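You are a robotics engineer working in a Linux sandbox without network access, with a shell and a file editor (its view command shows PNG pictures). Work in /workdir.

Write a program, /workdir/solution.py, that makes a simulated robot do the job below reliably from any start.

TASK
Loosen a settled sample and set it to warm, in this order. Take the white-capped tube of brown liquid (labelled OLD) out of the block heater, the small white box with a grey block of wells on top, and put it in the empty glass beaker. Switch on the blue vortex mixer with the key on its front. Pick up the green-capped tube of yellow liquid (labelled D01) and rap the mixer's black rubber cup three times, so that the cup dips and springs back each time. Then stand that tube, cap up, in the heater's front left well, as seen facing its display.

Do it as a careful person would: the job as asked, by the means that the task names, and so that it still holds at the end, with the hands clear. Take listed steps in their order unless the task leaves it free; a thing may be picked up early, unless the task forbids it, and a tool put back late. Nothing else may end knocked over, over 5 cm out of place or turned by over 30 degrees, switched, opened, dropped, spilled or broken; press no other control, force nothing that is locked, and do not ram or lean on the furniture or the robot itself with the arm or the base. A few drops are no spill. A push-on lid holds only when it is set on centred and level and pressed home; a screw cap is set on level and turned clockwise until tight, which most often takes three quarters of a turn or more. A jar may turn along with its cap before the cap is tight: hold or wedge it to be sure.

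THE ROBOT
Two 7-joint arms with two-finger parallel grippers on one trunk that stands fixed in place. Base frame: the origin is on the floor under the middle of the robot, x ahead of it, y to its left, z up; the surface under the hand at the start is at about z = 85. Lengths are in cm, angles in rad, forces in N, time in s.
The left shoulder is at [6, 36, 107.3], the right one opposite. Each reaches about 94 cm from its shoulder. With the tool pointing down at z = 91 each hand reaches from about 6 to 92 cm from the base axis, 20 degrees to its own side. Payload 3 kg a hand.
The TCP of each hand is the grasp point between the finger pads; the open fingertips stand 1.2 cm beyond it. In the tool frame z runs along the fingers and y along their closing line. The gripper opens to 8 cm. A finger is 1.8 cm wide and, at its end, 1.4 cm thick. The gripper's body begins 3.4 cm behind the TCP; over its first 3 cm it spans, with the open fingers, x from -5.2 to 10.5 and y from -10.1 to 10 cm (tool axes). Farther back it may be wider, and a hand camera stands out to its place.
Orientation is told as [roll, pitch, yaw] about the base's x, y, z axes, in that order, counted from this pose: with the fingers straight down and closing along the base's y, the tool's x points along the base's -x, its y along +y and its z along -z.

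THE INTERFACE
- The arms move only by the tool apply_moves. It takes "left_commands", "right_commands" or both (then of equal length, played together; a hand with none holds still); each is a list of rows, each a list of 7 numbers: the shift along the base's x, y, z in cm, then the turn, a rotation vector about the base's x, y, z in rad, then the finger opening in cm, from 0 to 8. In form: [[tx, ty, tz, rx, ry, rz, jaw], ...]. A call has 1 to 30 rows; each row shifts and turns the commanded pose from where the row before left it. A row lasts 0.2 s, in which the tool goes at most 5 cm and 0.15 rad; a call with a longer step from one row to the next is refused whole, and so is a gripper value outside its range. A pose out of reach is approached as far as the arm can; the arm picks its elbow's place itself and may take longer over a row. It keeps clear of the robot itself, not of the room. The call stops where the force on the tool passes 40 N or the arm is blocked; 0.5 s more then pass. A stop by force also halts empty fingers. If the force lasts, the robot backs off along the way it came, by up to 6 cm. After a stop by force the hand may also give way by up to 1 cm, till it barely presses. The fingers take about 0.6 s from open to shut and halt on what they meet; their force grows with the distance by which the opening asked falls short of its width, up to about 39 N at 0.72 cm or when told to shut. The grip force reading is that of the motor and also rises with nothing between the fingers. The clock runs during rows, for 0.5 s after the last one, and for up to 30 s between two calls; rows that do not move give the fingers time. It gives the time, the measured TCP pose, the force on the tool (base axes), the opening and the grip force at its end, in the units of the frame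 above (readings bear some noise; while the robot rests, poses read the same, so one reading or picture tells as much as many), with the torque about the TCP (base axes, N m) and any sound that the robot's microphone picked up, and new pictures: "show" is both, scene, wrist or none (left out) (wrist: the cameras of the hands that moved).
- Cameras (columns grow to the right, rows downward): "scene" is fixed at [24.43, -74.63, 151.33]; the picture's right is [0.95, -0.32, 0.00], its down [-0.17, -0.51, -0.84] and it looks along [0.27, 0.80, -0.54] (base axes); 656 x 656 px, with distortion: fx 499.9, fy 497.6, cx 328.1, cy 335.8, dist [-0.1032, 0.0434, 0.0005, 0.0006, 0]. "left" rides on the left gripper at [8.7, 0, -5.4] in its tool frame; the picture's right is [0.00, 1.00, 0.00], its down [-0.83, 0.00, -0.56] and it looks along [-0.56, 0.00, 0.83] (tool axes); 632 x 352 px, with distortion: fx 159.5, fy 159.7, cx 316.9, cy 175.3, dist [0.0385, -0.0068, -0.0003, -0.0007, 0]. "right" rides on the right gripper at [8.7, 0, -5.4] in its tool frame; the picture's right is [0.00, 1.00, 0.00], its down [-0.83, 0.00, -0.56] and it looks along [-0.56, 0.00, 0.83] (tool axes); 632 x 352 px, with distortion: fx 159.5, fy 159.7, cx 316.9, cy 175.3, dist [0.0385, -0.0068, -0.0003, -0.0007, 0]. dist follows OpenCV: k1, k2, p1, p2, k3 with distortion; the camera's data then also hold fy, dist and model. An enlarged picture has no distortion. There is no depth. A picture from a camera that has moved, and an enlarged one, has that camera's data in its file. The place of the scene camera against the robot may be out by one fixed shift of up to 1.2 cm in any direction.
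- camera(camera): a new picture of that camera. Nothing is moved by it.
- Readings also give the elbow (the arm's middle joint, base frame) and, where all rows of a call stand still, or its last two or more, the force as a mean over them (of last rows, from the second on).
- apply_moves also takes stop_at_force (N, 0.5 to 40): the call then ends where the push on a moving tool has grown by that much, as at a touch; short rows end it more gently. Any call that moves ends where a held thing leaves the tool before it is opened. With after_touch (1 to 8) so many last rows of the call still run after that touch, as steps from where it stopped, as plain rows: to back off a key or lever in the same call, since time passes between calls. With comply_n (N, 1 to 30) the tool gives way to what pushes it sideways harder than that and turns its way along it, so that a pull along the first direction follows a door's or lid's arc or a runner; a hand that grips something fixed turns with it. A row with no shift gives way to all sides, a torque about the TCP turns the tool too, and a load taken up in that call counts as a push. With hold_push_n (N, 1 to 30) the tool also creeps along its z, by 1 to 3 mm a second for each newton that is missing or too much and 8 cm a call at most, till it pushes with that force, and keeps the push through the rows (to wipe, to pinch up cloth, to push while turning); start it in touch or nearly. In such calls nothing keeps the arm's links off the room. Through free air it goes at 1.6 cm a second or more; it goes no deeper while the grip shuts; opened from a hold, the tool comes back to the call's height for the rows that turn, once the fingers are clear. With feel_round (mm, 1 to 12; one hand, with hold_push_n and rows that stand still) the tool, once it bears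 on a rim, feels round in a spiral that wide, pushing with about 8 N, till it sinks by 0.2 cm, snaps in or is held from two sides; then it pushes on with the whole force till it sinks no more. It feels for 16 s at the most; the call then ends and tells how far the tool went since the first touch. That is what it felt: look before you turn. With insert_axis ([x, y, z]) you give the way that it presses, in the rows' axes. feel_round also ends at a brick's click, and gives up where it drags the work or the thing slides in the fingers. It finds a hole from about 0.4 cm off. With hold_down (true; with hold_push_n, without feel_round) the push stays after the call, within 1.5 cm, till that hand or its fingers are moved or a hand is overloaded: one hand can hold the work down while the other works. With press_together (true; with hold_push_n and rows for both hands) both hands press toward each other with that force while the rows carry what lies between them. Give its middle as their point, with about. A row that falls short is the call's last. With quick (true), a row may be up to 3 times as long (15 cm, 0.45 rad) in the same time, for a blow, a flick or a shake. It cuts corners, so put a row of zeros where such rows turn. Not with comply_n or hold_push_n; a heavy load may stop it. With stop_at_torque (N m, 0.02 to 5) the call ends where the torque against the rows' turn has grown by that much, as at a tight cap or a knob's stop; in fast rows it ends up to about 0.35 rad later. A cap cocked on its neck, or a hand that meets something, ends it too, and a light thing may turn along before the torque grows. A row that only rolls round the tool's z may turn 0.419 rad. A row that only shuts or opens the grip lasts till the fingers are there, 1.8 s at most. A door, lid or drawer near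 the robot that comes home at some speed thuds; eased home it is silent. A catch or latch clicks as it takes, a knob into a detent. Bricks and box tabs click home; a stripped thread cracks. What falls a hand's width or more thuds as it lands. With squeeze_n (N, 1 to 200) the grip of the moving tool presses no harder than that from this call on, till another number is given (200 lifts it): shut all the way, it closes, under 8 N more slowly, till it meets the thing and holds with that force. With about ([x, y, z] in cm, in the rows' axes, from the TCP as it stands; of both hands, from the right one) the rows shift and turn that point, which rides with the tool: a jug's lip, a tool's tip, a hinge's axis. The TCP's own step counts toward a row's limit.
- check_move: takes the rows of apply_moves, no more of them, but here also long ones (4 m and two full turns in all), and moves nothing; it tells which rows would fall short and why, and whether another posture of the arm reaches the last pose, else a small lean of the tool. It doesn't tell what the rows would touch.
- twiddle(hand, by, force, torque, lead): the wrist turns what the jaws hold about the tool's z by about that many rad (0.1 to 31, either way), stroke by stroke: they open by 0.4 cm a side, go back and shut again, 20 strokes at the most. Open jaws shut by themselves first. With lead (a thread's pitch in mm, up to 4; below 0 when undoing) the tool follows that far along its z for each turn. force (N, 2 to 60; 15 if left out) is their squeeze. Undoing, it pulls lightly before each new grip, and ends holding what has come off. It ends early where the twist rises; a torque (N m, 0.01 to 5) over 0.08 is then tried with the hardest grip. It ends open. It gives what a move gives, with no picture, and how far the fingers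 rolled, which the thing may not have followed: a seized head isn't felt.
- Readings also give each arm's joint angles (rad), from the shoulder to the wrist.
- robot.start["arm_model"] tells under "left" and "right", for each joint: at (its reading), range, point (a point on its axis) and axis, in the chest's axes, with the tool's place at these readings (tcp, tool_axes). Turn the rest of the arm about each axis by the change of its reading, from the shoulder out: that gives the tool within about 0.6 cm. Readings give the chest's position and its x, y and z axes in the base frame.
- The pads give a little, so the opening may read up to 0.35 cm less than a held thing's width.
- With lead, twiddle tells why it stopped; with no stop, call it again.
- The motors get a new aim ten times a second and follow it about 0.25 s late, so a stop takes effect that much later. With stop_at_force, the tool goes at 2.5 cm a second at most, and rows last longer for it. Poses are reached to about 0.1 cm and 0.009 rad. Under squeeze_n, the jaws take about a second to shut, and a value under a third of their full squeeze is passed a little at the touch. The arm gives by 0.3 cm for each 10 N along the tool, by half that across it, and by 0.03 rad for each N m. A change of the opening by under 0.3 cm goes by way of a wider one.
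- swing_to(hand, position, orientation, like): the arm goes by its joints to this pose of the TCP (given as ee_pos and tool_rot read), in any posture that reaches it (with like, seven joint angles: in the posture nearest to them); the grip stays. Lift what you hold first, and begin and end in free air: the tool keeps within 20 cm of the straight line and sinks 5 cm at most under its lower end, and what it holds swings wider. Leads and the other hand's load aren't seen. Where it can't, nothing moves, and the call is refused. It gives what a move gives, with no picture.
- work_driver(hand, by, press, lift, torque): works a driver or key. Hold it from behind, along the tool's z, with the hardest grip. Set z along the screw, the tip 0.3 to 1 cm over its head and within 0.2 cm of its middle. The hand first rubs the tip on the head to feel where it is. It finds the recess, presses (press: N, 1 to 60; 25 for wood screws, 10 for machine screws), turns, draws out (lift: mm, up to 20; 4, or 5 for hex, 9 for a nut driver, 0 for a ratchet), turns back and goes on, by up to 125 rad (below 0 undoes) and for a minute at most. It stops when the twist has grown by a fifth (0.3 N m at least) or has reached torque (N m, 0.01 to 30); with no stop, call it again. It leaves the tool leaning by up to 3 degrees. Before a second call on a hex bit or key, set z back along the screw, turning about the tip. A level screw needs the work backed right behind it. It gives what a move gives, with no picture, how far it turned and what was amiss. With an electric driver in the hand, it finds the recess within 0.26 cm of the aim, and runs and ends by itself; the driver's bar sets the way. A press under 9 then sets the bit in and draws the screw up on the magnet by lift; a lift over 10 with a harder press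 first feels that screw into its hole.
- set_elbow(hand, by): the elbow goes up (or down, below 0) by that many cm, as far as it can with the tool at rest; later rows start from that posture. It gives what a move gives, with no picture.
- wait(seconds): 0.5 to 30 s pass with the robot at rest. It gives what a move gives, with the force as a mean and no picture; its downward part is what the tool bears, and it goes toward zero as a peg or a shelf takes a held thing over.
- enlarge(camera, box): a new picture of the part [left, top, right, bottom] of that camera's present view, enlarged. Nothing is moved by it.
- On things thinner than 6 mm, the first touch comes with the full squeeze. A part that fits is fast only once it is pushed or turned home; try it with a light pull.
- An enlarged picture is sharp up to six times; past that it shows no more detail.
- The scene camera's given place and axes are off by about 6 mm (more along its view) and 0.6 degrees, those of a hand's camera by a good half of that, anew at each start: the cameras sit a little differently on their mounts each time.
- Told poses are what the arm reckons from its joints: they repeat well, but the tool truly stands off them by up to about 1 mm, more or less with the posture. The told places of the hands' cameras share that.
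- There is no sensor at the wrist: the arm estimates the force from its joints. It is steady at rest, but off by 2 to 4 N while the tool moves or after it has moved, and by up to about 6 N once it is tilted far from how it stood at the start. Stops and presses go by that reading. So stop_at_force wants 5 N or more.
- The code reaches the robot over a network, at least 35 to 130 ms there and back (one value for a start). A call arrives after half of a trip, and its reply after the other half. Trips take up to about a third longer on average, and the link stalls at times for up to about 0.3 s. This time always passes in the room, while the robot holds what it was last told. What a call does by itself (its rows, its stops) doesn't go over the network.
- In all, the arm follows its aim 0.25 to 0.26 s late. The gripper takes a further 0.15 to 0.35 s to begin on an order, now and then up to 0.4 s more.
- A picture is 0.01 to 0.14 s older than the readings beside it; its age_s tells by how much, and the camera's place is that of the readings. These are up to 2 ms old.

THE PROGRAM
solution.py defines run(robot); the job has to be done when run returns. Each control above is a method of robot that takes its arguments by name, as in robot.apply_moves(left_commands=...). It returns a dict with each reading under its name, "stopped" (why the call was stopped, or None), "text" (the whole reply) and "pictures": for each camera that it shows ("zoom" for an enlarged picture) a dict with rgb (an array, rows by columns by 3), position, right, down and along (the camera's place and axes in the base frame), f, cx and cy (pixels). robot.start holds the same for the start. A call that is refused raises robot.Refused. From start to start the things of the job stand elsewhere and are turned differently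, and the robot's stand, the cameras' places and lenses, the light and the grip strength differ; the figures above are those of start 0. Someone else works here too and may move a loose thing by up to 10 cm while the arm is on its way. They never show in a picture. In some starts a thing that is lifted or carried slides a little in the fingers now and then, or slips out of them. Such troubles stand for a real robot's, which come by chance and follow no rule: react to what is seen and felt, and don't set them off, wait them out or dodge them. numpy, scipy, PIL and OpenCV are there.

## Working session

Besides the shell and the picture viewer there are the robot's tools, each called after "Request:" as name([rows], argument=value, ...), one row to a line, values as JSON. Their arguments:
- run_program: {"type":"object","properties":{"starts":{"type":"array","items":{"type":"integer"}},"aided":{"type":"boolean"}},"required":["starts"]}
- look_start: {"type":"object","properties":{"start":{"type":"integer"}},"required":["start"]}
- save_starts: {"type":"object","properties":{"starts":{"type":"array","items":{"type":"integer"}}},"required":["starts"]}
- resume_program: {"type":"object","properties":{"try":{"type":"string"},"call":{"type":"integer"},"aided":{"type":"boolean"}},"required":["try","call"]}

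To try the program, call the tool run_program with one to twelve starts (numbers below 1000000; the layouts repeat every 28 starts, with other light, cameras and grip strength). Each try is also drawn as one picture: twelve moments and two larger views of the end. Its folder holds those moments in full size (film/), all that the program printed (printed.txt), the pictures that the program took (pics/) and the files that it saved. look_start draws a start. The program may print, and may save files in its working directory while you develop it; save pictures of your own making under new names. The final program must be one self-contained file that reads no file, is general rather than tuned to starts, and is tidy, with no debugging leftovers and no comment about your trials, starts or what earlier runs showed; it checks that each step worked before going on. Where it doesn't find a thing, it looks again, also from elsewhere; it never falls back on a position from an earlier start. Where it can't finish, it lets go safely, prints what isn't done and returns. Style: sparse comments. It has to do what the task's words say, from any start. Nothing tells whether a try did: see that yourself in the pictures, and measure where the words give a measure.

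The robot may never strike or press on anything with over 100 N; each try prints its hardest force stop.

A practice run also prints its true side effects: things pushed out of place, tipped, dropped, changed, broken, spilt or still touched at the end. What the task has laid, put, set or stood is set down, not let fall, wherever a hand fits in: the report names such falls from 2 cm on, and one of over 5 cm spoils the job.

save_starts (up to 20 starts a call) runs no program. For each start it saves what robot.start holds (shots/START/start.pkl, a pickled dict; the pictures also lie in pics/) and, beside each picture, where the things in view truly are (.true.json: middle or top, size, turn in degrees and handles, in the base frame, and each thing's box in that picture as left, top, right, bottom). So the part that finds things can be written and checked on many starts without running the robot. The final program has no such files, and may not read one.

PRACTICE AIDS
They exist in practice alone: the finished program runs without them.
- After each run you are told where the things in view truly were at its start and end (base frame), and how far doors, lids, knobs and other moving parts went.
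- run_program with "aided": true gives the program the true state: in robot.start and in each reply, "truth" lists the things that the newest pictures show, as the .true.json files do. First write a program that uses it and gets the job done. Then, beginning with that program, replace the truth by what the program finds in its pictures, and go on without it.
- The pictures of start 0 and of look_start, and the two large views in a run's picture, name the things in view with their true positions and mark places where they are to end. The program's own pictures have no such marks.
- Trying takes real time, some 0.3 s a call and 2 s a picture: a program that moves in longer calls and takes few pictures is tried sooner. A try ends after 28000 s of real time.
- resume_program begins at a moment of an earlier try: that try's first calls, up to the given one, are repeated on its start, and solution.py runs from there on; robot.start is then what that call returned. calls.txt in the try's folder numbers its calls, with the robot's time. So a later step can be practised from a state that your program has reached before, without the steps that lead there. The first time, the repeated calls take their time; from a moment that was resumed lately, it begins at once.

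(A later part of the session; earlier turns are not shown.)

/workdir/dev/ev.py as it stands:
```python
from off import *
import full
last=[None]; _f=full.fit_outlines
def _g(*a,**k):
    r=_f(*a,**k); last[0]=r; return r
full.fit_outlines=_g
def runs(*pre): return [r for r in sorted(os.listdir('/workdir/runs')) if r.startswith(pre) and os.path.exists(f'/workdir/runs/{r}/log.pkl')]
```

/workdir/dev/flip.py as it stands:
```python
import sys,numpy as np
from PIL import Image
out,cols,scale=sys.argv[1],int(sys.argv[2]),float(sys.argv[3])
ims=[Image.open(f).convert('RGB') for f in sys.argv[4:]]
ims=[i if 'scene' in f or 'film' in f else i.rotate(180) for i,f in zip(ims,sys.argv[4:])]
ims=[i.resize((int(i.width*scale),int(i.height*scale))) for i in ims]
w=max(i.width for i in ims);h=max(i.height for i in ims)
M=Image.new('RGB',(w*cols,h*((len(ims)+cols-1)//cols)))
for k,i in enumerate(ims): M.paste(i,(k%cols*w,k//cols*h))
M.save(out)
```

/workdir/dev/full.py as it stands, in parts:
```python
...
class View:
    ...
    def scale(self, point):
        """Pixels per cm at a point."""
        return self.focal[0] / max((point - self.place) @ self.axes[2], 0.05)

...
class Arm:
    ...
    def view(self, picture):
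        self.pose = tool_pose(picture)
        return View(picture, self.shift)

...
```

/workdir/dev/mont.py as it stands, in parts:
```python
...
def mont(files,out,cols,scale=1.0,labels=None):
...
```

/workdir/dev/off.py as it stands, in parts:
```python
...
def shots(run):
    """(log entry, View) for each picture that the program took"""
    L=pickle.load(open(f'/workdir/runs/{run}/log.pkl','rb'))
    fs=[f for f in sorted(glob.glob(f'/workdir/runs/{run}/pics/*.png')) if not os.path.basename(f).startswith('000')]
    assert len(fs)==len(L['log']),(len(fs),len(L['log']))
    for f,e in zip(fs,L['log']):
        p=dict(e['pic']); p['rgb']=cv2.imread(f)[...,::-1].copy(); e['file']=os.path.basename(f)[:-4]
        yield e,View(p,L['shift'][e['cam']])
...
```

Request:
run_program(starts=[1001,1002,1003,1004,1005,1006,1007,1008,1009,1010], aided=true)

```text
start 1001: the program ran to its end; ended at 47 s after 37 calls; force stops 0; side effects: none; picture: runs/015_start1001/film.png
truly, at the start (base frame, cm): waste tube middle [83.0, -17.5, 98.5], turned -90.0 degrees; lab beaker middle [50.8, -1.6, 89.7], turned -84.0 degrees; vortex mixer key middle [75.9, -3.5, 87.6], slid to -0.0 (shut 0.0, open 0.2); test tube middle [51.1, 10.8, 91.2], turned -90.0 degrees; vortex cup middle [83.0, -3.5, 95.5], slid to -0.0 (shut 0.0, open 0.3); front left heater well top [83.0, -17.5, 92.6], turned -90.0 degrees; cell light button middle [65.9, 34.0, 114.0], slid to -0.0 (shut 0.0, open 0.2); tube cap middle [61.0, 21.2, 96.7], turned -140.0 degrees; tube cap middle [67.0, 19.1, 96.7], turned -136.0 degrees; tube cap middle [61.0, 14.9, 96.7], turned -118.0 degrees; tube cap middle [65.0, 10.8, 96.7], turned -43.0 degrees; empty tube middle [61.0, 21.2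, 91.2], turned -140.0 degrees; balance tube middle [67.0, 19.1, 91.2], turned -136.0 degrees; empty tube middle [61.0, 14.9, 91.2], turned -118.0 degrees; tube cap middle [51.1, 10.8, 96.7], turned -90.0 degrees; empty tube middle [65.0, 10.8, 91.2], turned -43.0 degrees
truly, at the end (base frame, cm): waste tube middle [62.1, 5.2, 86.0], turned -167.0 degrees; lab beaker middle [50.8, -1.6, 89.7], turned -84.0 degrees; vortex mixer key middle [75.9, -3.5, 87.6], slid to -0.0 (shut 0.0, open 0.2); test tube middle [51.1, 10.8, 91.2], turned -90.0 degrees; vortex cup middle [83.0, -3.5, 95.5], slid to -0.0 (shut 0.0, open 0.3); front left heater well top [83.0, -17.5, 92.6], turned -90.0 degrees; stem thermometer middle [87.9, -24.5, 101.4], turned -90.0 degrees; dummy tube middle [87.6, -24.5, 98.5], turned -90.0 degrees; tube cap middle [65.0, 10.8, 96.7], turned -43.0 degrees; vortex mixer middle [83.0, -3.5, 89.5], turned -90.0 degrees; block heater middle [82.0, -21.0, 91.7], turned -90.0 degrees; tube cap middle [61.0, 14.9, 96.7], turned -118.0 degrees; empty tube middle [65.0, 10.8, 91.2], turned -43.0 degrees; dispenser plunger middle [103.5, 10.5, 113.7], slid to -0.0 (shut 0.0, open 2.8); heater key middle [71.9, -25.7, 88.8], slid to -0.0 (shut 0.0, open 0.2); tube cap middle [67.0, 19.1, 96.7], turned -136.0 degrees
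truly, parts that move: vortex mixer key slides from 0 (shut) to 2 (open) mm: -0 at the start, -0 to -0 on the way, -0 at the end; vortex cup slides from 0 (shut) to 3 (open) mm: -0 at the start, -0 to -0 on the way, -0 at the end; cell light button slides from 0 (shut) to 2 (open) mm: -0 at the start, -0 to -0 on the way, -0 at the end; spray bottle trigger turns from 0 (shut) to 20 (open) degrees: -0 at the start, -0 to -0 on the way, -0 at the end; heater key slides from 0 (shut) to 2 (open) mm: -0 at the start, -0 to -0 on the way, -0 at the end; centrifuge start key slides from 0 (shut) to 2 (open) mm: -0 at the start, -0 to -0 on the way, -0 at the end; centrifuge lid turns from 0 (shut) to 95 (open) degrees: -0 at the start, -0 to -0 on the way, -0 at the end; centrifuge stop key slides from 0 (shut) to 2 (open) mm: -0 at the start, -0 to -0 on the way, -0 at the end
DROP OLD travel [ 77. -15. 109.]
stopped: Stuck('the right hand did not get where it was sent')
not done: ['put the OLD tube in the beaker', 'switch on the mixer', 'rap the cup three times', 'stand D01 in the front left well']

start 1002: the program ran to its end; ended at 49 s after 43 calls; force stops 0; side effects: none; picture: runs/015_start1002/film.png
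truly, at the start (base frame, cm): waste tube middle [78.0, -22.5, 98.5], turned -90.0 degrees; lab beaker middle [53.3, -27.3, 89.7], turned -103.0 degrees; vortex mixer key middle [70.9, -8.5, 87.6], slid to -0.0 (shut 0.0, open 0.2); test tube middle [46.1, 5.8, 91.2], turned -90.0 degrees; vortex cup middle [78.0, -8.5, 95.5], slid to -0.0 (shut 0.0, open 0.3); front left heater well top [78.0, -22.5, 92.6], turned -90.0 degrees; cell light button middle [60.8, 29.0, 114.0], slid to -0.0 (shut 0.0, open 0.2); tube cap middle [46.1, 5.8, 96.7], turned -90.0 degrees; tube cap middle [56.0, 16.2, 96.7], turned -140.0 degrees; bottle cap middle [53.0, -51.0, 97.6], turned -90.0 degrees; tube cap middle [56.0, 10.0, 96.7], turned -118.0 degrees; spray bottle trigger middle [48.3, -62.0, 107.5], turned to -0.0 degrees (shut 0.0, open 20.0); tube cap middle [62.0, 14.1, 96.7], turned -136.0 degrees; tube cap middle [60.0, 5.8, 96.7], turned -43.0 degrees; empty tube middle [56.0, 16.2, 91.2], turned -140.0 degrees; empty tube middle [56.0, 10.0, 91.2], turned -118.0 degrees
truly, at the end (base frame, cm): waste tube middle [73.6, -22.5, 97.9], turned -90.0 degrees; lab beaker middle [53.3, -27.3, 89.7], turned -103.0 degrees; vortex mixer key middle [70.9, -8.5, 87.6], slid to -0.0 (shut 0.0, open 0.2); test tube middle [46.1, 5.8, 91.2], turned -90.0 degrees; vortex cup middle [78.0, -8.5, 95.5], slid to -0.0 (shut 0.0, open 0.3); front left heater well top [78.0, -22.5, 92.6], turned -90.0 degrees; tube cap middle [73.6, -22.5, 103.4], turned -90.0 degrees; tube cap middle [60.0, 5.8, 96.7], turned -43.0 degrees; tube cap middle [46.1, 5.8, 96.7], turned -90.0 degrees; tube cap middle [56.0, 10.0, 96.7], turned -118.0 degrees; cell light button middle [60.8, 29.0,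 114.0], slid to -0.0 (shut 0.0, open 0.2); empty tube middle [60.0, 5.8, 91.2], turned -43.0 degrees; tube cap middle [62.0, 14.1, 96.7], turned -136.0 degrees; tube cap middle [56.0, 16.2, 96.7], turned -140.0 degrees; empty tube middle [56.0, 10.0, 91.2], turned -118.0 degrees; stem thermometer middle [82.9, -29.5, 101.4], turned -90.0 degrees
truly, parts that move: vortex mixer key slides from 0 (shut) to 2 (open) mm: -0 at the start, -0 to -0 on the way, -0 at the end; vortex cup slides from 0 (shut) to 3 (open) mm: -0 at the start, -0 to -0 on the way, -0 at the end; cell light button slides from 0 (shut) to 2 (open) mm: -0 at the start, -0 to -0 on the way, -0 at the end; spray bottle trigger turns from 0 (shut) to 20 (open) degrees: -0 at the start, -0 to -0 on the way, -0 at the end; centrifuge start key slides from 0 (shut) to 2 (open) mm: -0 at the start, -0 to -0 on the way, -0 at the end; centrifuge stop key slides from 0 (shut) to 2 (open) mm: -0 at the start, -0 to -0 on the way, -0 at the end; centrifuge lid turns from 0 (shut) to 95 (open) degrees: -0 at the start, -0 to -0 on the way, -0 at the end; heater key slides from 0 (shut) to 2 (open) mm: -0 at the start, -0 to -0 on the way, -0 at the end
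DROP OLD travel [ 73. -23. 111.]
{'name': 'waste tube', 'centre': [73.6, -22.5, 97.9], 'size': [1.7, 1.7, 11.8], 'yaw': -90.0, 'tilt': 0, 'foot_top_z': [92.0, 103.8]}
not done: ['put the OLD tube in the beaker', 'switch on the mixer', 'rap the cup three times', 'stand D01 in the front left well']

start 1003: the program ran to its end; ended at 48 s after 43 calls; force stops 0; side effects: none; picture: runs/015_start1003/film.png
truly, at the start (base frame, cm): waste tube middle [78.0, -27.5, 98.5], turned -90.0 degrees; lab beaker middle [50.6, -27.8, 89.7], turned 4.0 degrees; vortex mixer key middle [70.9, -13.5, 87.6], slid to -0.0 (shut 0.0, open 0.2); test tube middle [46.1, 0.8, 91.2], turned -90.0 degrees; vortex cup middle [78.0, -13.5, 95.5], slid to -0.0 (shut 0.0, open 0.3); front left heater well top [78.0, -27.5, 92.6], turned -90.0 degrees; cell light button middle [60.8, 24.0, 114.0], slid to -0.0 (shut 0.0, open 0.2); tube cap middle [56.0, 11.2, 96.7], turned -140.0 degrees; tube cap middle [56.0, 5.0, 96.7], turned -118.0 degrees; tube cap middle [62.0, 9.1, 96.7], turned -136.0 degrees; tube cap middle [60.0, 0.8, 96.7], turned -43.0 degrees; tube cap middle [46.1, 0.8, 96.7], turned -90.0 degrees; empty tube middle [56.0, 11.2, 91.2], turned -140.0 degrees; empty tube middle [56.0, 5.0, 91.2], turned -118.0 degrees; balance tube middle [62.0, 9.1, 91.2], turned -136.0 degrees; empty tube middle [60.0, 0.8, 91.2], turned -43.0 degrees
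truly, at the end (base frame, cm): waste tube middle [73.6, -27.5, 97.9], turned -90.0 degrees; lab beaker middle [50.6, -27.8, 89.7], turned 4.0 degrees; vortex mixer key middle [70.9, -13.5, 87.6], slid to -0.0 (shut 0.0, open 0.2); test tube middle [46.1, 0.8, 91.2], turned -90.0 degrees; vortex cup middle [78.0, -13.5, 95.5], slid to -0.0 (shut 0.0, open 0.3); front left heater well top [78.0, -27.5, 92.6], turned -90.0 degrees; tube cap middle [60.0, 0.8, 96.7], turned -43.0 degrees; tube cap middle [46.1, 0.8, 96.7], turned -90.0 degrees; tube cap middle [56.0, 5.0, 96.7], turned -118.0 degrees; tube cap middle [73.6, -27.5, 103.4], turned -90.0 degrees; tube cap middle [62.0, 9.1, 96.7], turned -136.0 degrees; tube cap middle [56.0, 11.2, 96.7], turned -140.0 degrees; empty tube middle [60.0, 0.8, 91.2], turned -43.0 degrees; empty tube middle [56.0, 5.0, 91.2], turned -118.0 degrees; cell light button middle [60.8, 24.0, 114.0], slid to -0.0 (shut 0.0, open 0.2); balance tube middle [62.0, 9.1, 91.2], turned -136.0 degrees
truly, parts that move: vortex mixer key slides from 0 (shut) to 2 (open) mm: -0 at the start, -0 to -0 on the way, -0 at the end; vortex cup slides from 0 (shut) to 3 (open) mm: -0 at the start, -0 to -0 on the way, -0 at the end; cell light button slides from 0 (shut) to 2 (open) mm: -0 at the start, -0 to -0 on the way, -0 at the end; heater key slides from 0 (shut) to 2 (open) mm: -0 at the start, -0 to -0 on the way, -0 at the end; spray bottle trigger turns from 0 (shut) to 20 (open) degrees: -0 at the start, -0 to -0 on the way, -0 at the end; centrifuge lid turns from 0 (shut) to 95 (open) degrees: -0 at the start, -0 to -0 on the way, -0 at the end; centrifuge start key slides from 0 (shut) to 2 (open) mm: -0 at the start, -0 to -0 on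 the way, -0 at the end; dispenser plunger slides from 0 (shut) to 28 (open) mm: -0 at the start, -0 to -0 on the way, -0 at the end
DROP OLD travel [ 74. -28. 111.]
{'name': 'waste tube', 'centre': [73.6, -27.5, 97.9], 'size': [1.7, 1.7, 11.8], 'yaw': -90.0, 'tilt': 0, 'foot_top_z': [92.0, 103.8]}
not done: ['put the OLD tube in the beaker', 'switch on the mixer', 'rap the cup three times', 'stand D01 in the front left well']

start 1004: the program ran to its end; ended at 46 s after 37 calls; force stops 0; side effects: none; picture: runs/015_start1004/film.png
truly, at the start (base frame, cm): waste tube middle [93.0, -7.5, 98.5], turned -90.0 degrees; lab beaker middle [63.2, -18.8, 89.7], turned -135.0 degrees; vortex mixer key middle [85.9, 6.5, 87.6], slid to -0.0 (shut 0.0, open 0.2); test tube middle [61.1, 20.8, 91.2], turned -90.0 degrees; vortex cup middle [93.0, 6.5, 95.5], slid to -0.0 (shut 0.0, open 0.3); front left heater well top [93.0, -7.5, 92.6], turned -90.0 degrees; tube cap middle [61.1, 20.8, 96.7], turned -90.0 degrees; cell light button middle [75.9, 44.0, 114.0], slid to -0.0 (shut 0.0, open 0.2); tube cap middle [71.0, 24.9, 96.7], turned -118.0 degrees; tube cap middle [71.0, 31.2, 96.7], turned -140.0 degrees; spray bottle trigger middle [63.3, -47.0, 107.5], turned to -0.0 degrees (shut 0.0, open 20.0); bottle cap middle [68.0, -36.0, 97.6], turned -90.0 degrees; tube cap middle [75.0, 20.8, 96.7], turned -43.0 degrees; tube cap middle [77.0, 29.1, 96.7], turned -136.0 degrees; empty tube middle [71.0, 24.9, 91.2], turned -118.0 degrees; empty tube middle [71.0, 31.2, 91.2], turned -140.0 degrees
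truly, at the end (base frame, cm): waste tube middle [84.7, -12.7, 92.9], turned 149.0 degrees; lab beaker middle [63.2, -18.8, 89.7], turned -135.0 degrees; vortex mixer key middle [85.9, 6.5, 87.6], slid to -0.0 (shut 0.0, open 0.2); test tube middle [61.1, 20.8, 91.2], turned -90.0 degrees; vortex cup middle [93.0, 6.5, 95.5], slid to -0.0 (shut 0.0, open 0.3); front left heater well top [93.0, -7.5, 92.6], turned -90.0 degrees; stem thermometer middle [97.9, -14.5, 101.4], turned -90.0 degrees; dummy tube middle [97.6, -14.5, 98.5], turned -90.0 degrees; tube cap middle [82.7, -17.8, 93.1], turned 149.0 degrees; block heater middle [92.0, -11.0, 91.7], turned -90.0 degrees; heater key middle [81.9, -15.7, 88.8], slid to -0.0 (shut 0.0, open 0.2); tube cap middle [75.0, 20.8, 96.7], turned -43.0 degrees; vortex mixer middle [93.0, 6.5, 89.5], turned -90.0 degrees; tube cap middle [71.0, 24.9, 96.7], turned -118.0 degrees; centrifuge lid middle [92.8, -36.0, 102.8], turned to -0.0 degrees (shut 0.0, open 95.0); empty tube middle [75.0, 20.8, 91.2], turned -43.0 degrees
truly, parts that move: vortex mixer key slides from 0 (shut) to 2 (open) mm: -0 at the start, -0 to -0 on the way, -0 at the end; vortex cup slides from 0 (shut) to 3 (open) mm: -0 at the start, -0 to -0 on the way, -0 at the end; cell light button slides from 0 (shut) to 2 (open) mm: -0 at the start, -0 to -0 on the way, -0 at the end; spray bottle trigger turns from 0 (shut) to 20 (open) degrees: -0 at the start, -0 to -0 on the way, -0 at the end; centrifuge start key slides from 0 (shut) to 2 (open) mm: -0 at the start, -0 to -0 on the way, -0 at the end; centrifuge stop key slides from 0 (shut) to 2 (open) mm: -0 at the start, -0 to -0 on the way, -0 at the end; heater key slides from 0 (shut) to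 2 (open) mm: -0 at the start, -0 to -0 on the way, -0 at the end; centrifuge lid turns from 0 (shut) to 95 (open) degrees: -0 at the start, -0 to -0 on the way, -0 at the end
DROP OLD travel [ 90.  -9. 109.]
stopped: Stuck('the right hand did not get where it was sent')
not done: ['put the OLD tube in the beaker', 'switch on the mixer', 'rap the cup three times', 'stand D01 in the front left well']

start 1005: the program ran to its end; ended at 47 s after 43 calls; force stops 0; side effects: none; picture: runs/015_start1005/film.png
truly, at the start (base frame, cm): waste tube middle [78.0, -22.5, 98.5], turned -90.0 degrees; lab beaker middle [37.8, -28.1, 89.7], turned -88.0 degrees; vortex mixer key middle [70.9, -8.5, 87.6], slid to -0.0 (shut 0.0, open 0.2); test tube middle [46.1, 5.8, 91.2], turned -90.0 degrees; vortex cup middle [78.0, -8.5, 95.5], slid to -0.0 (shut 0.0, open 0.3); front left heater well top [78.0, -22.5, 92.6], turned -90.0 degrees; cell light button middle [60.8, 29.0, 114.0], slid to -0.0 (shut 0.0, open 0.2); tube cap middle [46.1, 5.8, 96.7], turned -90.0 degrees; tube cap middle [56.0, 16.2, 96.7], turned -140.0 degrees; bottle cap middle [53.0, -51.0, 97.6], turned -90.0 degrees; tube cap middle [56.0, 10.0, 96.7], turned -118.0 degrees; tube cap middle [62.0, 14.1, 96.7], turned -136.0 degrees; tube cap middle [60.0, 5.8, 96.7], turned -43.0 degrees; spray bottle trigger middle [48.3, -62.0, 107.5], turned to -0.0 degrees (shut 0.0, open 20.0); tube cap middle [78.0, -22.5, 104.0], turned -90.0 degrees; empty tube middle [56.0, 16.2, 91.2], turned -140.0 degrees
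truly, at the end (base frame, cm): waste tube middle [72.3, -23.4, 97.9], turned -90.0 degrees; lab beaker middle [37.8, -28.1, 89.7], turned -88.0 degrees; vortex mixer key middle [70.9, -8.5, 87.6], slid to -0.0 (shut 0.0, open 0.2); test tube middle [46.1, 5.8, 91.2], turned -90.0 degrees; vortex cup middle [78.0, -8.5, 95.5], slid to -0.0 (shut 0.0, open 0.3); front left heater well top [78.0, -22.5, 92.6], turned -90.0 degrees; tube cap middle [72.3, -23.4, 103.4], turned -90.0 degrees; tube cap middle [60.0, 5.8, 96.7], turned -43.0 degrees; tube cap middle [46.1, 5.8, 96.7], turned -90.0 degrees; tube cap middle [56.0, 10.0, 96.7], turned -118.0 degrees; cell light button middle [60.8, 29.0, 114.0], slid to -0.0 (shut 0.0, open 0.2); empty tube middle [60.0, 5.8, 91.2], turned -43.0 degrees; tube cap middle [62.0, 14.1, 96.7], turned -136.0 degrees; tube cap middle [56.0, 16.2, 96.7], turned -140.0 degrees; empty tube middle [56.0, 10.0, 91.2], turned -118.0 degrees; stem thermometer middle [82.9, -29.5, 101.4], turned -90.0 degrees
truly, parts that move: vortex mixer key slides from 0 (shut) to 2 (open) mm: -0 at the start, -0 to -0 on the way, -0 at the end; vortex cup slides from 0 (shut) to 3 (open) mm: -0 at the start, -0 to -0 on the way, -0 at the end; cell light button slides from 0 (shut) to 2 (open) mm: -0 at the start, -0 to -0 on the way, -0 at the end; spray bottle trigger turns from 0 (shut) to 20 (open) degrees: -0 at the start, -0 to -0 on the way, -0 at the end; heater key slides from 0 (shut) to 2 (open) mm: -0 at the start, -0 to -0 on the way, -0 at the end; centrifuge start key slides from 0 (shut) to 2 (open) mm: -0 at the start, -0 to -0 on the way, -0 at the end; centrifuge lid turns from 0 (shut) to 95 (open) degrees: -0 at the start, -0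 to -0 on the way, -0 at the end; dispenser plunger slides from 0 (shut) to 28 (open) mm: -0 at the start, -0 to -0 on the way, -0 at the end
DROP OLD travel [ 72. -23. 109.]
{'name': 'waste tube', 'centre': [72.3, -23.4, 97.9], 'size': [1.7, 1.7, 11.8], 'yaw': -90.0, 'tilt': 0, 'foot_top_z': [92.0, 103.8]}
not done: ['put the OLD tube in the beaker', 'switch on the mixer', 'rap the cup three times', 'stand D01 in the front left well']

start 1006: the program ran to its end; ended at 49 s after 43 calls; force stops 0; side effects: none; picture: runs/015_start1006/film.png
truly, at the start (base frame, cm): waste tube middle [78.0, -27.5, 98.5], turned -90.0 degrees; lab beaker middle [42.1, -29.9, 89.7], turned -65.0 degrees; vortex mixer key middle [70.9, -13.5, 87.6], slid to -0.0 (shut 0.0, open 0.2); test tube middle [46.1, 0.8, 91.2], turned -90.0 degrees; vortex cup middle [78.0, -13.5, 95.5], slid to -0.0 (shut 0.0, open 0.3); front left heater well top [78.0, -27.5, 92.6], turned -90.0 degrees; cell light button middle [60.9, 24.0, 114.0], slid to -0.0 (shut 0.0, open 0.2); tube cap middle [56.0, 11.2, 96.7], turned -140.0 degrees; tube cap middle [56.0, 4.9, 96.7], turned -118.0 degrees; bottle cap middle [53.0, -56.0, 97.6], turned -90.0 degrees; tube cap middle [62.0, 9.1, 96.7], turned -136.0 degrees; tube cap middle [46.1, 0.8, 96.7], turned -90.0 degrees; tube cap middle [60.0, 0.8, 96.7], turned -43.0 degrees; spray bottle trigger middle [48.3, -67.0, 107.5], turned to -0.0 degrees (shut 0.0, open 20.0); empty tube middle [56.0, 11.2, 91.2], turned -140.0 degrees; empty tube middle [56.0, 4.9, 91.2], turned -118.0 degrees
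truly, at the end (base frame, cm): waste tube middle [72.5, -27.9, 97.9], turned -90.0 degrees; lab beaker middle [42.1, -29.9, 89.7], turned -65.0 degrees; vortex mixer key middle [70.9, -13.5, 87.6], slid to -0.0 (shut 0.0, open 0.2); test tube middle [46.1, 0.8, 91.2], turned -90.0 degrees; vortex cup middle [78.0, -13.5, 95.5], slid to -0.0 (shut 0.0, open 0.3); front left heater well top [78.0, -27.5, 92.6], turned -90.0 degrees; tube cap middle [60.0, 0.8, 96.7], turned -43.0 degrees; tube cap middle [46.1, 0.8, 96.7], turned -90.0 degrees; tube cap middle [56.0, 4.9, 96.7], turned -118.0 degrees; tube cap middle [72.5, -27.9, 103.4], turned -90.0 degrees; tube cap middle [62.0, 9.1, 96.7], turned -136.0 degrees; tube cap middle [56.0, 11.2, 96.7], turned -140.0 degrees; empty tube middle [60.0, 0.8, 91.2], turned -43.0 degrees; empty tube middle [56.0, 4.9, 91.2], turned -118.0 degrees; cell light button middle [60.9, 24.0, 114.0], slid to -0.0 (shut 0.0, open 0.2); balance tube middle [62.0, 9.1, 91.2], turned -136.0 degrees
truly, parts that move: vortex mixer key slides from 0 (shut) to 2 (open) mm: -0 at the start, -0 to -0 on the way, -0 at the end; vortex cup slides from 0 (shut) to 3 (open) mm: -0 at the start, -0 to -0 on the way, -0 at the end; cell light button slides from 0 (shut) to 2 (open) mm: -0 at the start, -0 to -0 on the way, -0 at the end; spray bottle trigger turns from 0 (shut) to 20 (open) degrees: -0 at the start, -0 to -0 on the way, -0 at the end; heater key slides from 0 (shut) to 2 (open) mm: -0 at the start, -0 to -0 on the way, -0 at the end; centrifuge start key slides from 0 (shut) to 2 (open) mm: -0 at the start, -0 to -0 on the way, -0 at the end; centrifuge lid turns from 0 (shut) to 95 (open) degrees: -0 at the start, -0 to -0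 on the way, -0 at the end; dispenser plunger slides from 0 (shut) to 28 (open) mm: -0 at the start, -0 to -0 on the way, -0 at the end
DROP OLD travel [ 72. -28. 109.]
{'name': 'waste tube', 'centre': [72.5, -27.9, 97.9], 'size': [1.7, 1.7, 11.8], 'yaw': -90.0, 'tilt': 0, 'foot_top_z': [92.0, 103.8]}
not done: ['put the OLD tube in the beaker', 'switch on the mixer', 'rap the cup three times', 'stand D01 in the front left well']

start 1007: the program ran to its end; ended at 43 s after 37 calls; force stops 0; side effects: none; picture: runs/015_start1007/film.png
truly, at the start (base frame, cm): waste tube middle [83.0, -7.5, 98.5], turned -90.0 degrees; lab beaker middle [52.2, -4.2, 89.7], turned 138.0 degrees; vortex mixer key middle [75.9, 6.5, 87.6], slid to -0.0 (shut 0.0, open 0.2); test tube middle [51.1, 20.8, 91.2], turned -90.0 degrees; vortex cup middle [83.0, 6.5, 95.5], slid to -0.0 (shut 0.0, open 0.3); front left heater well top [83.0, -7.5, 92.6], turned -90.0 degrees; cell light button middle [65.9, 44.0, 114.0], slid to -0.0 (shut 0.0, open 0.2); tube cap middle [83.0, -7.5, 104.0], turned -90.0 degrees; bottle cap middle [58.0, -36.0, 97.6], turned -90.0 degrees; tube cap middle [61.0, 24.9, 96.7], turned -118.0 degrees; tube cap middle [51.1, 20.8, 96.7], turned -90.0 degrees; stem thermometer middle [87.9, -14.5, 101.4], turned -90.0 degrees; tube cap middle [65.0, 20.8, 96.7], turned -43.0 degrees; tube cap middle [61.0, 31.2, 96.7], turned -140.0 degrees; tube cap middle [67.0, 29.1, 96.7], turned -136.0 degrees; heater key middle [71.9, -15.7, 88.8], slid to -0.0 (shut 0.0, open 0.2)
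truly, at the end (base frame, cm): waste tube middle [74.6, -1.1, 85.9], turned -104.0 degrees; lab beaker middle [52.2, -4.2, 89.7], turned 138.0 degrees; vortex mixer key middle [75.9, 6.5, 87.6], slid to -0.0 (shut 0.0, open 0.2); test tube middle [51.1, 20.8, 91.2], turned -90.0 degrees; vortex cup middle [83.0, 6.5, 95.5], slid to -0.0 (shut 0.0, open 0.3); front left heater well top [83.0, -7.5, 92.6], turned -90.0 degrees; stem thermometer middle [87.9, -14.5, 101.4], turned -90.0 degrees; dummy tube middle [87.6, -14.5, 98.5], turned -90.0 degrees; block heater middle [82.0, -11.0, 91.7], turned -90.0 degrees; vortex mixer middle [83.0, 6.5, 89.5], turned -90.0 degrees; heater key middle [71.9, -15.7, 88.8], slid to -0.0 (shut 0.0, open 0.2); cell light button middle [65.9, 44.0, 114.0], slid to -0.0 (shut 0.0, open 0.2); tube cap middle [65.0, 20.8, 96.7], turned -43.0 degrees; tube cap middle [69.3, 0.4, 86.1], turned -104.0 degrees; dispenser plunger middle [103.5, 20.5, 113.7], slid to -0.0 (shut 0.0, open 2.8); tube cap middle [51.1, 20.8, 96.7], turned -90.0 degrees
truly, parts that move: vortex mixer key slides from 0 (shut) to 2 (open) mm: -0 at the start, -0 to -0 on the way, -0 at the end; vortex cup slides from 0 (shut) to 3 (open) mm: -0 at the start, -0 to -0 on the way, -0 at the end; cell light button slides from 0 (shut) to 2 (open) mm: -0 at the start, -0 to -0 on the way, -0 at the end; heater key slides from 0 (shut) to 2 (open) mm: -0 at the start, -0 to -0 on the way, -0 at the end; centrifuge lid turns from 0 (shut) to 95 (open) degrees: -0 at the start, -0 to -0 on the way, -0 at the end; spray bottle trigger turns from 0 (shut) to 20 (open) degrees: -0 at the start, -0 to -0 on the way, -0 at the end; centrifuge start key slides from 0 (shut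) to 2 (open) mm: -0 at the start, -0 to -0 on the way, -0 at the end; centrifuge stop key slides from 0 (shut) to 2 (open) mm: -0 at the start, -0 to -0 on the way, -0 at the end
DROP OLD travel [ 80.  -7. 109.]
stopped: Stuck('the right hand did not get where it was sent')
not done: ['put the OLD tube in the beaker', 'switch on the mixer', 'rap the cup three times', 'stand D01 in the front left well']

start 1008: the program ran to its end; ended at 48 s after 43 calls; force stops 0; side effects: none; picture: runs/015_start1008/film.png
truly, at the start (base frame, cm): waste tube middle [78.0, -22.5, 98.5], turned -90.0 degrees; lab beaker middle [37.8, -17.6, 89.7], turned -85.0 degrees; vortex mixer key middle [70.9, -8.5, 87.6], slid to -0.0 (shut 0.0, open 0.2); test tube middle [46.1, 5.8, 91.2], turned -90.0 degrees; vortex cup middle [78.0, -8.5, 95.5], slid to -0.0 (shut 0.0, open 0.3); front left heater well top [78.0, -22.5, 92.6], turned -90.0 degrees; cell light button middle [60.9, 29.0, 114.0], slid to -0.0 (shut 0.0, open 0.2); tube cap middle [56.0, 9.9, 96.7], turned -118.0 degrees; tube cap middle [60.0, 5.8, 96.7], turned -43.0 degrees; tube cap middle [56.0, 16.2, 96.7], turned -140.0 degrees; tube cap middle [62.0, 14.1, 96.7], turned -136.0 degrees; tube cap middle [78.0, -22.5, 104.0], turned -90.0 degrees; tube cap middle [46.1, 5.8, 96.7], turned -90.0 degrees; stem thermometer middle [82.9, -29.5, 101.4], turned -90.0 degrees; empty tube middle [56.0, 9.9, 91.2], turned -118.0 degrees; empty tube middle [60.0, 5.8, 91.2], turned -43.0 degrees
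truly, at the end (base frame, cm): waste tube middle [72.7, -20.7, 92.8], turned -167.0 degrees; lab beaker middle [37.8, -17.6, 89.7], turned -85.0 degrees; vortex mixer key middle [70.9, -8.5, 87.6], slid to -0.0 (shut 0.0, open 0.2); test tube middle [46.1, 5.8, 91.2], turned -90.0 degrees; vortex cup middle [78.0, -8.5, 95.5], slid to -0.0 (shut 0.0, open 0.3); front left heater well top [78.0, -22.5, 92.6], turned -90.0 degrees; tube cap middle [60.0, 5.8, 96.7], turned -43.0 degrees; tube cap middle [46.1, 5.8, 96.7], turned -90.0 degrees; tube cap middle [56.0, 9.9, 96.7], turned -118.0 degrees; cell light button middle [60.9, 29.0, 114.0], slid to -0.0 (shut 0.0, open 0.2); tube cap middle [71.5, -15.3, 92.8], turned -167.0 degrees; empty tube middle [60.0, 5.8, 91.2], turned -43.0 degrees; tube cap middle [62.0, 14.1, 96.7], turned -136.0 degrees; tube cap middle [56.0, 16.2, 96.7], turned -140.0 degrees; empty tube middle [56.0, 9.9, 91.2], turned -118.0 degrees; stem thermometer middle [82.9, -29.5, 101.4], turned -90.0 degrees
truly, parts that move: vortex mixer key slides from 0 (shut) to 2 (open) mm: -0 at the start, -0 to -0 on the way, -0 at the end; vortex cup slides from 0 (shut) to 3 (open) mm: -0 at the start, -0 to -0 on the way, -0 at the end; cell light button slides from 0 (shut) to 2 (open) mm: -0 at the start, -0 to -0 on the way, -0 at the end; centrifuge lid turns from 0 (shut) to 95 (open) degrees: -0 at the start, -0 to -0 on the way, -0 at the end; heater key slides from 0 (shut) to 2 (open) mm: -0 at the start, -0 to -0 on the way, -0 at the end; centrifuge start key slides from 0 (shut) to 2 (open) mm: -0 at the start, -0 to -0 on the way, -0 at the end; spray bottle trigger turns from 0 (shut) to 20 (open) degrees: -0 at the start, -0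 to -0 on the way, -0 at the end; dispenser plunger slides from 0 (shut) to 28 (open) mm: -0 at the start, -0 to -0 on the way, -0 at the end
DROP OLD travel [ 72. -22. 109.]
{'name': 'waste tube', 'centre': [72.7, -20.7, 92.8], 'size': [1.7, 1.7, 11.8], 'yaw': -167.0, 'tilt': 90, 'foot_top_z': [91.6, 94.0]}
not done: ['put the OLD tube in the beaker', 'switch on the mixer', 'rap the cup three times', 'stand D01 in the front left well']

start 1009: the program ran to its end; ended at 47 s after 43 calls; force stops 0; side effects: none; picture: runs/015_start1009/film.png
truly, at the start (base frame, cm): waste tube middle [78.0, -22.5, 98.5], turned -90.0 degrees; lab beaker middle [40.2, -12.1, 89.7], turned -79.0 degrees; vortex mixer key middle [70.9, -8.5, 87.6], slid to -0.0 (shut 0.0, open 0.2); test tube middle [46.1, 5.8, 91.2], turned -90.0 degrees; vortex cup middle [78.0, -8.5, 95.5], slid to -0.0 (shut 0.0, open 0.3); front left heater well top [78.0, -22.5, 92.6], turned -90.0 degrees; cell light button middle [60.8, 29.0, 114.0], slid to -0.0 (shut 0.0, open 0.2); tube cap middle [56.0, 10.0, 96.7], turned -118.0 degrees; tube cap middle [56.0, 16.2, 96.7], turned -140.0 degrees; tube cap middle [46.1, 5.8, 96.7], turned -90.0 degrees; tube cap middle [62.0, 14.1, 96.7], turned -136.0 degrees; tube cap middle [60.0, 5.8, 96.7], turned -43.0 degrees; empty tube middle [56.0, 10.0, 91.2], turned -118.0 degrees; empty tube middle [56.0, 16.2, 91.2], turned -140.0 degrees; balance tube middle [62.0, 14.1, 91.2], turned -136.0 degrees; empty tube middle [60.0, 5.8, 91.2], turned -43.0 degrees
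truly, at the end (base frame, cm): waste tube middle [72.6, -21.0, 97.9], turned -93.0 degrees; lab beaker middle [40.2, -12.1, 89.7], turned -79.0 degrees; vortex mixer key middle [70.9, -8.5, 87.6], slid to -0.0 (shut 0.0, open 0.2); test tube middle [46.1, 5.8, 91.2], turned -90.0 degrees; vortex cup middle [78.0, -8.5, 95.5], slid to -0.0 (shut 0.0, open 0.3); front left heater well top [78.0, -22.5, 92.6], turned -90.0 degrees; tube cap middle [72.6, -21.0, 103.4], turned -93.0 degrees; tube cap middle [60.0, 5.8, 96.7], turned -43.0 degrees; tube cap middle [46.1, 5.8, 96.7], turned -90.0 degrees; tube cap middle [56.0, 10.0, 96.7], turned -118.0 degrees; cell light button middle [60.8, 29.0, 114.0], slid to -0.0 (shut 0.0, open 0.2); empty tube middle [60.0, 5.8, 91.2], turned -43.0 degrees; tube cap middle [62.0, 14.1, 96.7], turned -136.0 degrees; tube cap middle [56.0, 16.2, 96.7], turned -140.0 degrees; empty tube middle [56.0, 10.0, 91.2], turned -118.0 degrees; stem thermometer middle [82.9, -29.5, 101.4], turned -90.0 degrees
truly, parts that move: vortex mixer key slides from 0 (shut) to 2 (open) mm: -0 at the start, -0 to -0 on the way, -0 at the end; vortex cup slides from 0 (shut) to 3 (open) mm: -0 at the start, -0 to -0 on the way, -0 at the end; cell light button slides from 0 (shut) to 2 (open) mm: -0 at the start, -0 to -0 on the way, -0 at the end; spray bottle trigger turns from 0 (shut) to 20 (open) degrees: -0 at the start, -0 to -0 on the way, -0 at the end; centrifuge lid turns from 0 (shut) to 95 (open) degrees: -0 at the start, -0 to -0 on the way, -0 at the end; centrifuge start key slides from 0 (shut) to 2 (open) mm: -0 at the start, -0 to -0 on the way, -0 at the end; heater key slides from 0 (shut) to 2 (open) mm: -0 at the start, -0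 to -0 on the way, -0 at the end; centrifuge stop key slides from 0 (shut) to 2 (open) mm: -0 at the start, -0 to -0 on the way, -0 at the end
DROP OLD travel [ 73. -21. 109.]
{'name': 'waste tube', 'centre': [72.6, -21.0, 97.9], 'size': [1.7, 1.7, 11.8], 'yaw': -93.0, 'tilt': 0, 'foot_top_z': [92.0, 103.8]}
not done: ['put the OLD tube in the beaker', 'switch on the mixer', 'rap the cup three times', 'stand D01 in the front left well']

start 1010: the program ran to its end; ended at 48 s after 37 calls; force stops 0; side effects: none; picture: runs/015_start1010/film.png
truly, at the start (base frame, cm): waste tube middle [83.0, -7.5, 98.5], turned -90.0 degrees; lab beaker middle [56.1, -15.7, 89.7], turned -61.0 degrees; vortex mixer key middle [75.9, 6.5, 87.6], slid to -0.0 (shut 0.0, open 0.2); test tube middle [51.1, 20.8, 91.2], turned -90.0 degrees; vortex cup middle [83.0, 6.5, 95.5], slid to -0.0 (shut 0.0, open 0.3); front left heater well top [83.0, -7.5, 92.6], turned -90.0 degrees; bottle cap middle [58.0, -36.0, 97.6], turned -90.0 degrees; spray bottle trigger middle [53.3, -47.0, 107.5], turned to -0.0 degrees (shut 0.0, open 20.0); cell light button middle [65.9, 44.0, 114.0], slid to -0.0 (shut 0.0, open 0.2); tube cap middle [51.1, 20.8, 96.7], turned -90.0 degrees; tube cap middle [61.0, 24.9, 96.7], turned -118.0 degrees; tube cap middle [61.0, 31.2, 96.7], turned -140.0 degrees; centrifuge lid middle [82.8, -36.0, 102.8], turned to -0.0 degrees (shut 0.0, open 95.0); centrifuge start key middle [67.8, -39.5, 94.0], slid to -0.0 (shut 0.0, open 0.2); tube cap middle [65.0, 20.8, 96.7], turned -43.0 degrees; tube cap middle [67.0, 29.1, 96.7], turned -136.0 degrees
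truly, at the end (base frame, cm): waste tube middle [53.1, -4.8, 85.9], turned -96.0 degrees; lab beaker middle [56.1, -15.7, 89.7], turned -61.0 degrees; vortex mixer key middle [75.9, 6.5, 87.6], slid to -0.0 (shut 0.0, open 0.2); test tube middle [51.1, 20.8, 91.2], turned -90.0 degrees; vortex cup middle [83.0, 6.5, 95.5], slid to -0.0 (shut 0.0, open 0.3); front left heater well top [83.0, -7.5, 92.6], turned -90.0 degrees; stem thermometer middle [87.9, -14.5, 101.4], turned -90.0 degrees; dummy tube middle [87.6, -14.5, 98.5], turned -90.0 degrees; block heater middle [82.0, -11.0, 91.7], turned -90.0 degrees; heater key middle [71.9, -15.7, 88.8], slid to -0.0 (shut 0.0, open 0.2); vortex mixer middle [83.0, 6.5, 89.5], turned -90.0 degrees; cell light button middle [65.9, 44.0, 114.0], slid to -0.0 (shut 0.0, open 0.2); tube cap middle [65.0, 20.8, 96.7], turned -43.0 degrees; centrifuge lid middle [82.8, -36.0, 102.8], turned to -0.0 degrees (shut 0.0, open 95.0); dispenser plunger middle [103.5, 20.5, 113.7], slid to -0.0 (shut 0.0, open 2.8); tube cap middle [51.1, 20.8, 96.7], turned -90.0 degrees
truly, parts that move: vortex mixer key slides from 0 (shut) to 2 (open) mm: -0 at the start, -0 to -0 on the way, -0 at the end; vortex cup slides from 0 (shut) to 3 (open) mm: -0 at the start, -0 to -0 on the way, -0 at the end; spray bottle trigger turns from 0 (shut) to 20 (open) degrees: -0 at the start, -0 to -0 on the way, -0 at the end; cell light button slides from 0 (shut) to 2 (open) mm: -0 at the start, -0 to -0 on the way, -0 at the end; centrifuge lid turns from 0 (shut) to 95 (open) degrees: -0 at the start, -0 to -0 on the way, -0 at the end; centrifuge start key slides from 0 (shut) to 2 (open) mm: -0 at the start, -0 to -0 on the way, -0 at the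 end; centrifuge stop key slides from 0 (shut) to 2 (open) mm: -0 at the start, -0 to -0 on the way, -0 at the end; heater key slides from 0 (shut) to 2 (open) mm: -0 at the start, -0 to -0 on the way, -0 at the end
DROP OLD travel [ 80.  -8. 109.]
stopped: Stuck('the right hand did not get where it was sent')
not done: ['put the OLD tube in the beaker', 'switch on the mixer', 'rap the cup three times', 'stand D01 in the front left well']
```

```bash
cd /workdir/dev; grep -h '"f"' ../runs/015_start100[1-4]/pics/000_right.json | cut -c1-300 | head -4; python3 flip.py m.png 3 0.9 $(ls ../runs/015_start1008/pics/*.png | tail -6) $(ls ../runs/015_start1002/pics/*.png | tail -6)
```

```text
{"position": [37.05, -24.48, 121.52], "right": [-0.0003, 1.0, 0.0005], "down": [0.8276, 0.0, 0.5613], "along": [0.5613, 0.0006, -0.8276], "f": 159.5, "cx": 316.9, "cy": 175.3, "fy": 159.7, "dist": [0.0385, -0.0068, -0.0003, -0.0007, 0], "model": "radial", "age_s": 0.031}
{"position": [42.02, -39.72, 123.83], "right": [-0.0005, 1.0, -0.0025], "down": [0.8266, 0.0019, 0.5628], "along": [0.5628, -0.0018, -0.8266], "f": 159.5, "cx": 316.9, "cy": 175.3, "fy": 159.7, "dist": [0.0385, -0.0068, -0.0003, -0.0007, 0], "model": "radial", "age_s": 0.036}
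{"position": [41.56, -30.14, 129.7], "right": [0.0003, 1.0, -0.0007], "down": [0.8263, 0.0002, 0.5632], "along": [0.5632, -0.0007, -0.8263], "f": 159.5, "cx": 316.9, "cy": 175.3, "fy": 159.7, "dist": [0.0385, -0.0068, -0.0003, -0.0007, 0], "model": "radial", "age_s": 0.035}
{"position": [47.19, -20.66, 128.04], "right": [-0.0001, 1.0, -0.0014], "down": [0.8265, 0.0009, 0.5629], "along": [0.5629, -0.001, -0.8265], "f": 159.5, "cx": 316.9, "cy": 175.3, "fy": 159.7, "dist": [0.0385, -0.0068, -0.0003, -0.0007, 0], "model": "radial", "age_s": 0.031}
```

View /workdir/dev/m.png

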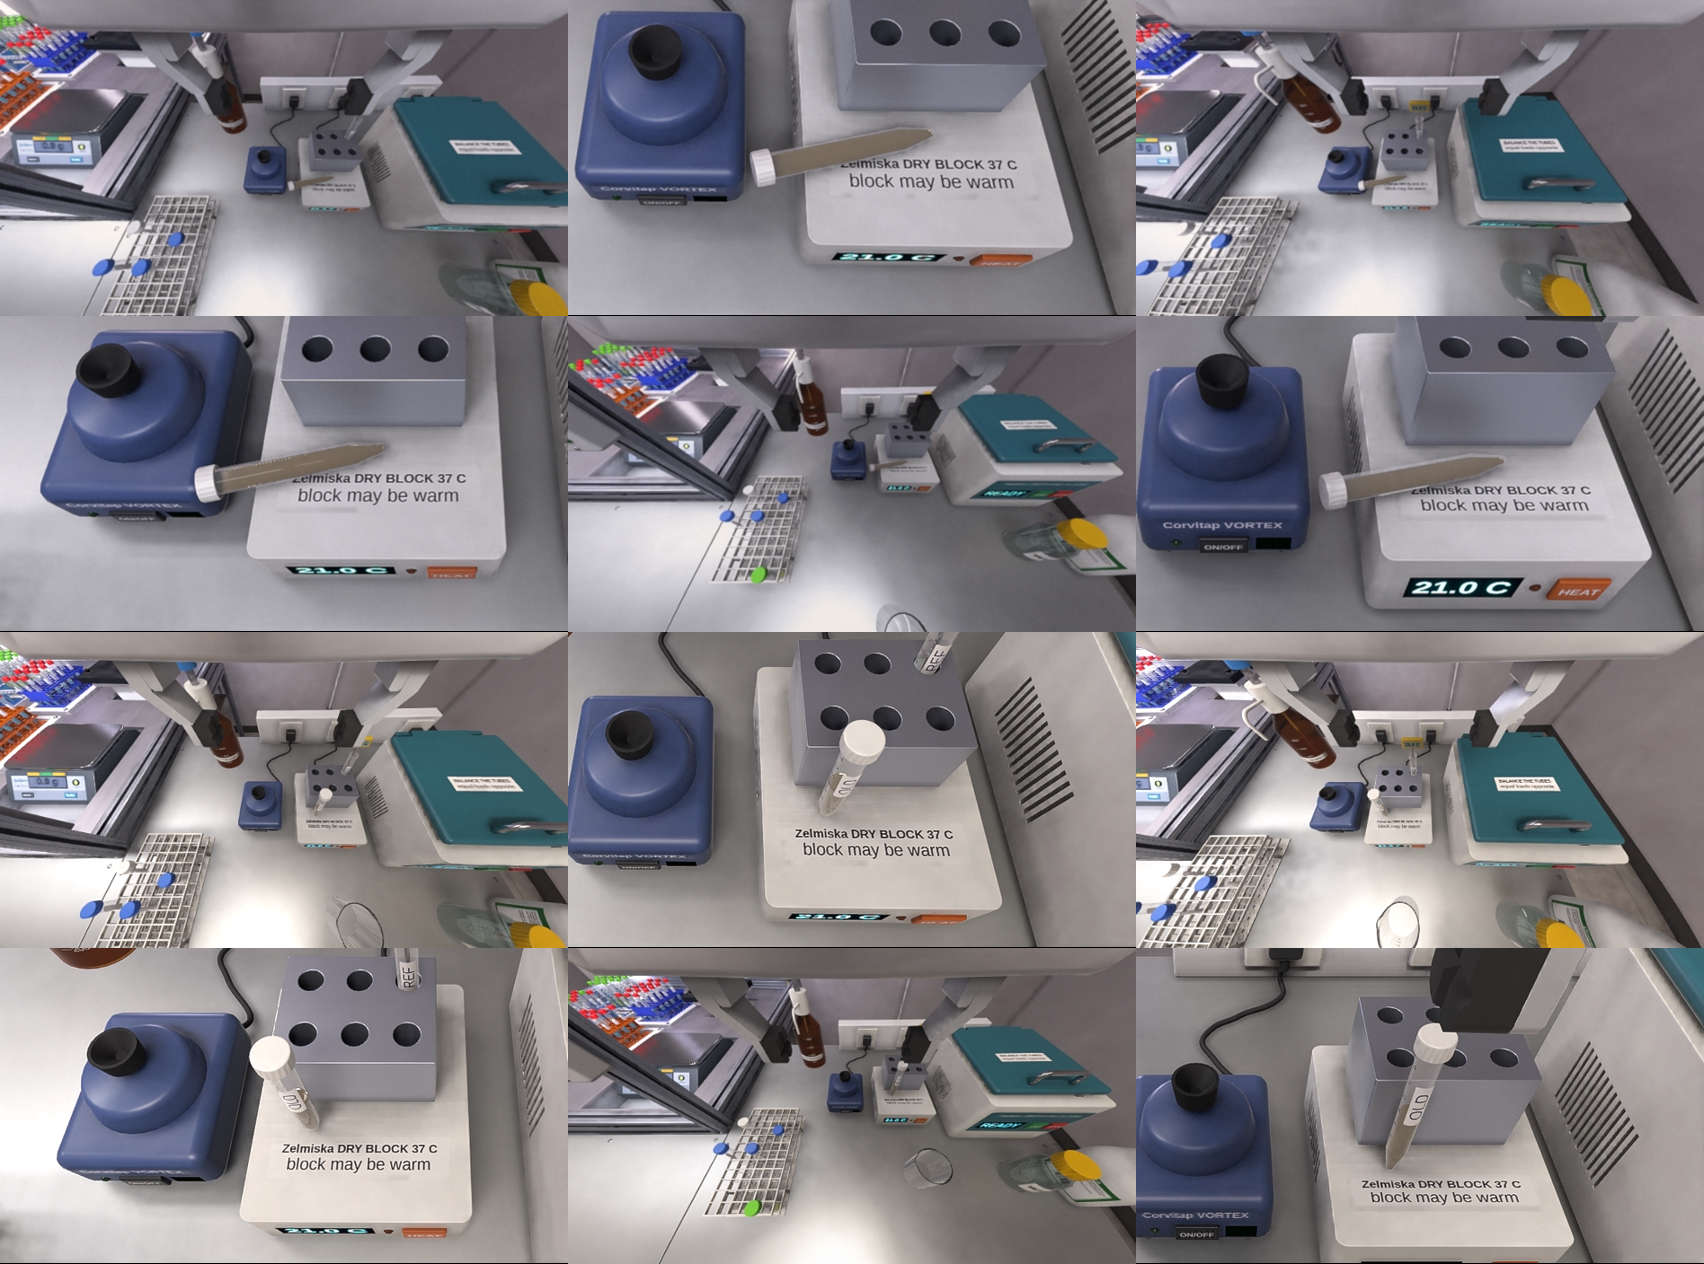

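```bash
cd /workdir/dev; cat > seek.py <<'E'
from ev import *
from scipy.optimize import minimize
def tint(view,name):
    r,g,b=view.r,view.g,view.b
    if name=='white': return np.minimum(np.minimum(r,g),b)
    if name=='brown': return np.minimum(r-b, 3*(r-g)+0.1)
    return view.tint(name)
def standing_out(view,name,full,scale):
    image=ndimage.gaussian_filter(tint(view,name),0.15*scale)
    size=int(3.4*scale)|1
    disc=cv2.getStructuringElement(cv2.MORPH_ELLIPSE,(size,size))
    hat=cv2.morphologyEx(image,cv2.MORPH_TOPHAT,disc)
    return ndimage.gaussian_filter(np.minimum(hat/full,1),0.35*scale)
if __name__=='__main__':
    ims=[]
    for r,k in (('015_start1008',0),('015_start1002',1),('015_start1009',2)):
        v=[v for e,v in shots(r) if e['who'][0]=='_w'][k]; sc=v.scale(np.array([72,-22,92.]))
        for im in (v.picture['rgb'][...,::-1],standing_out(v,'white',0.35,sc),standing_out(v,'brown',0.2,sc)):
            ims.append(np.ascontiguousarray((im if im.ndim==3 else cv2.cvtColor((im*255).astype(np.uint8),cv2.COLOR_GRAY2BGR))[::-1,::-1]))
    mont(ims,'m.png',3)
E
python3 seek.py
```

```text
(no output)
```

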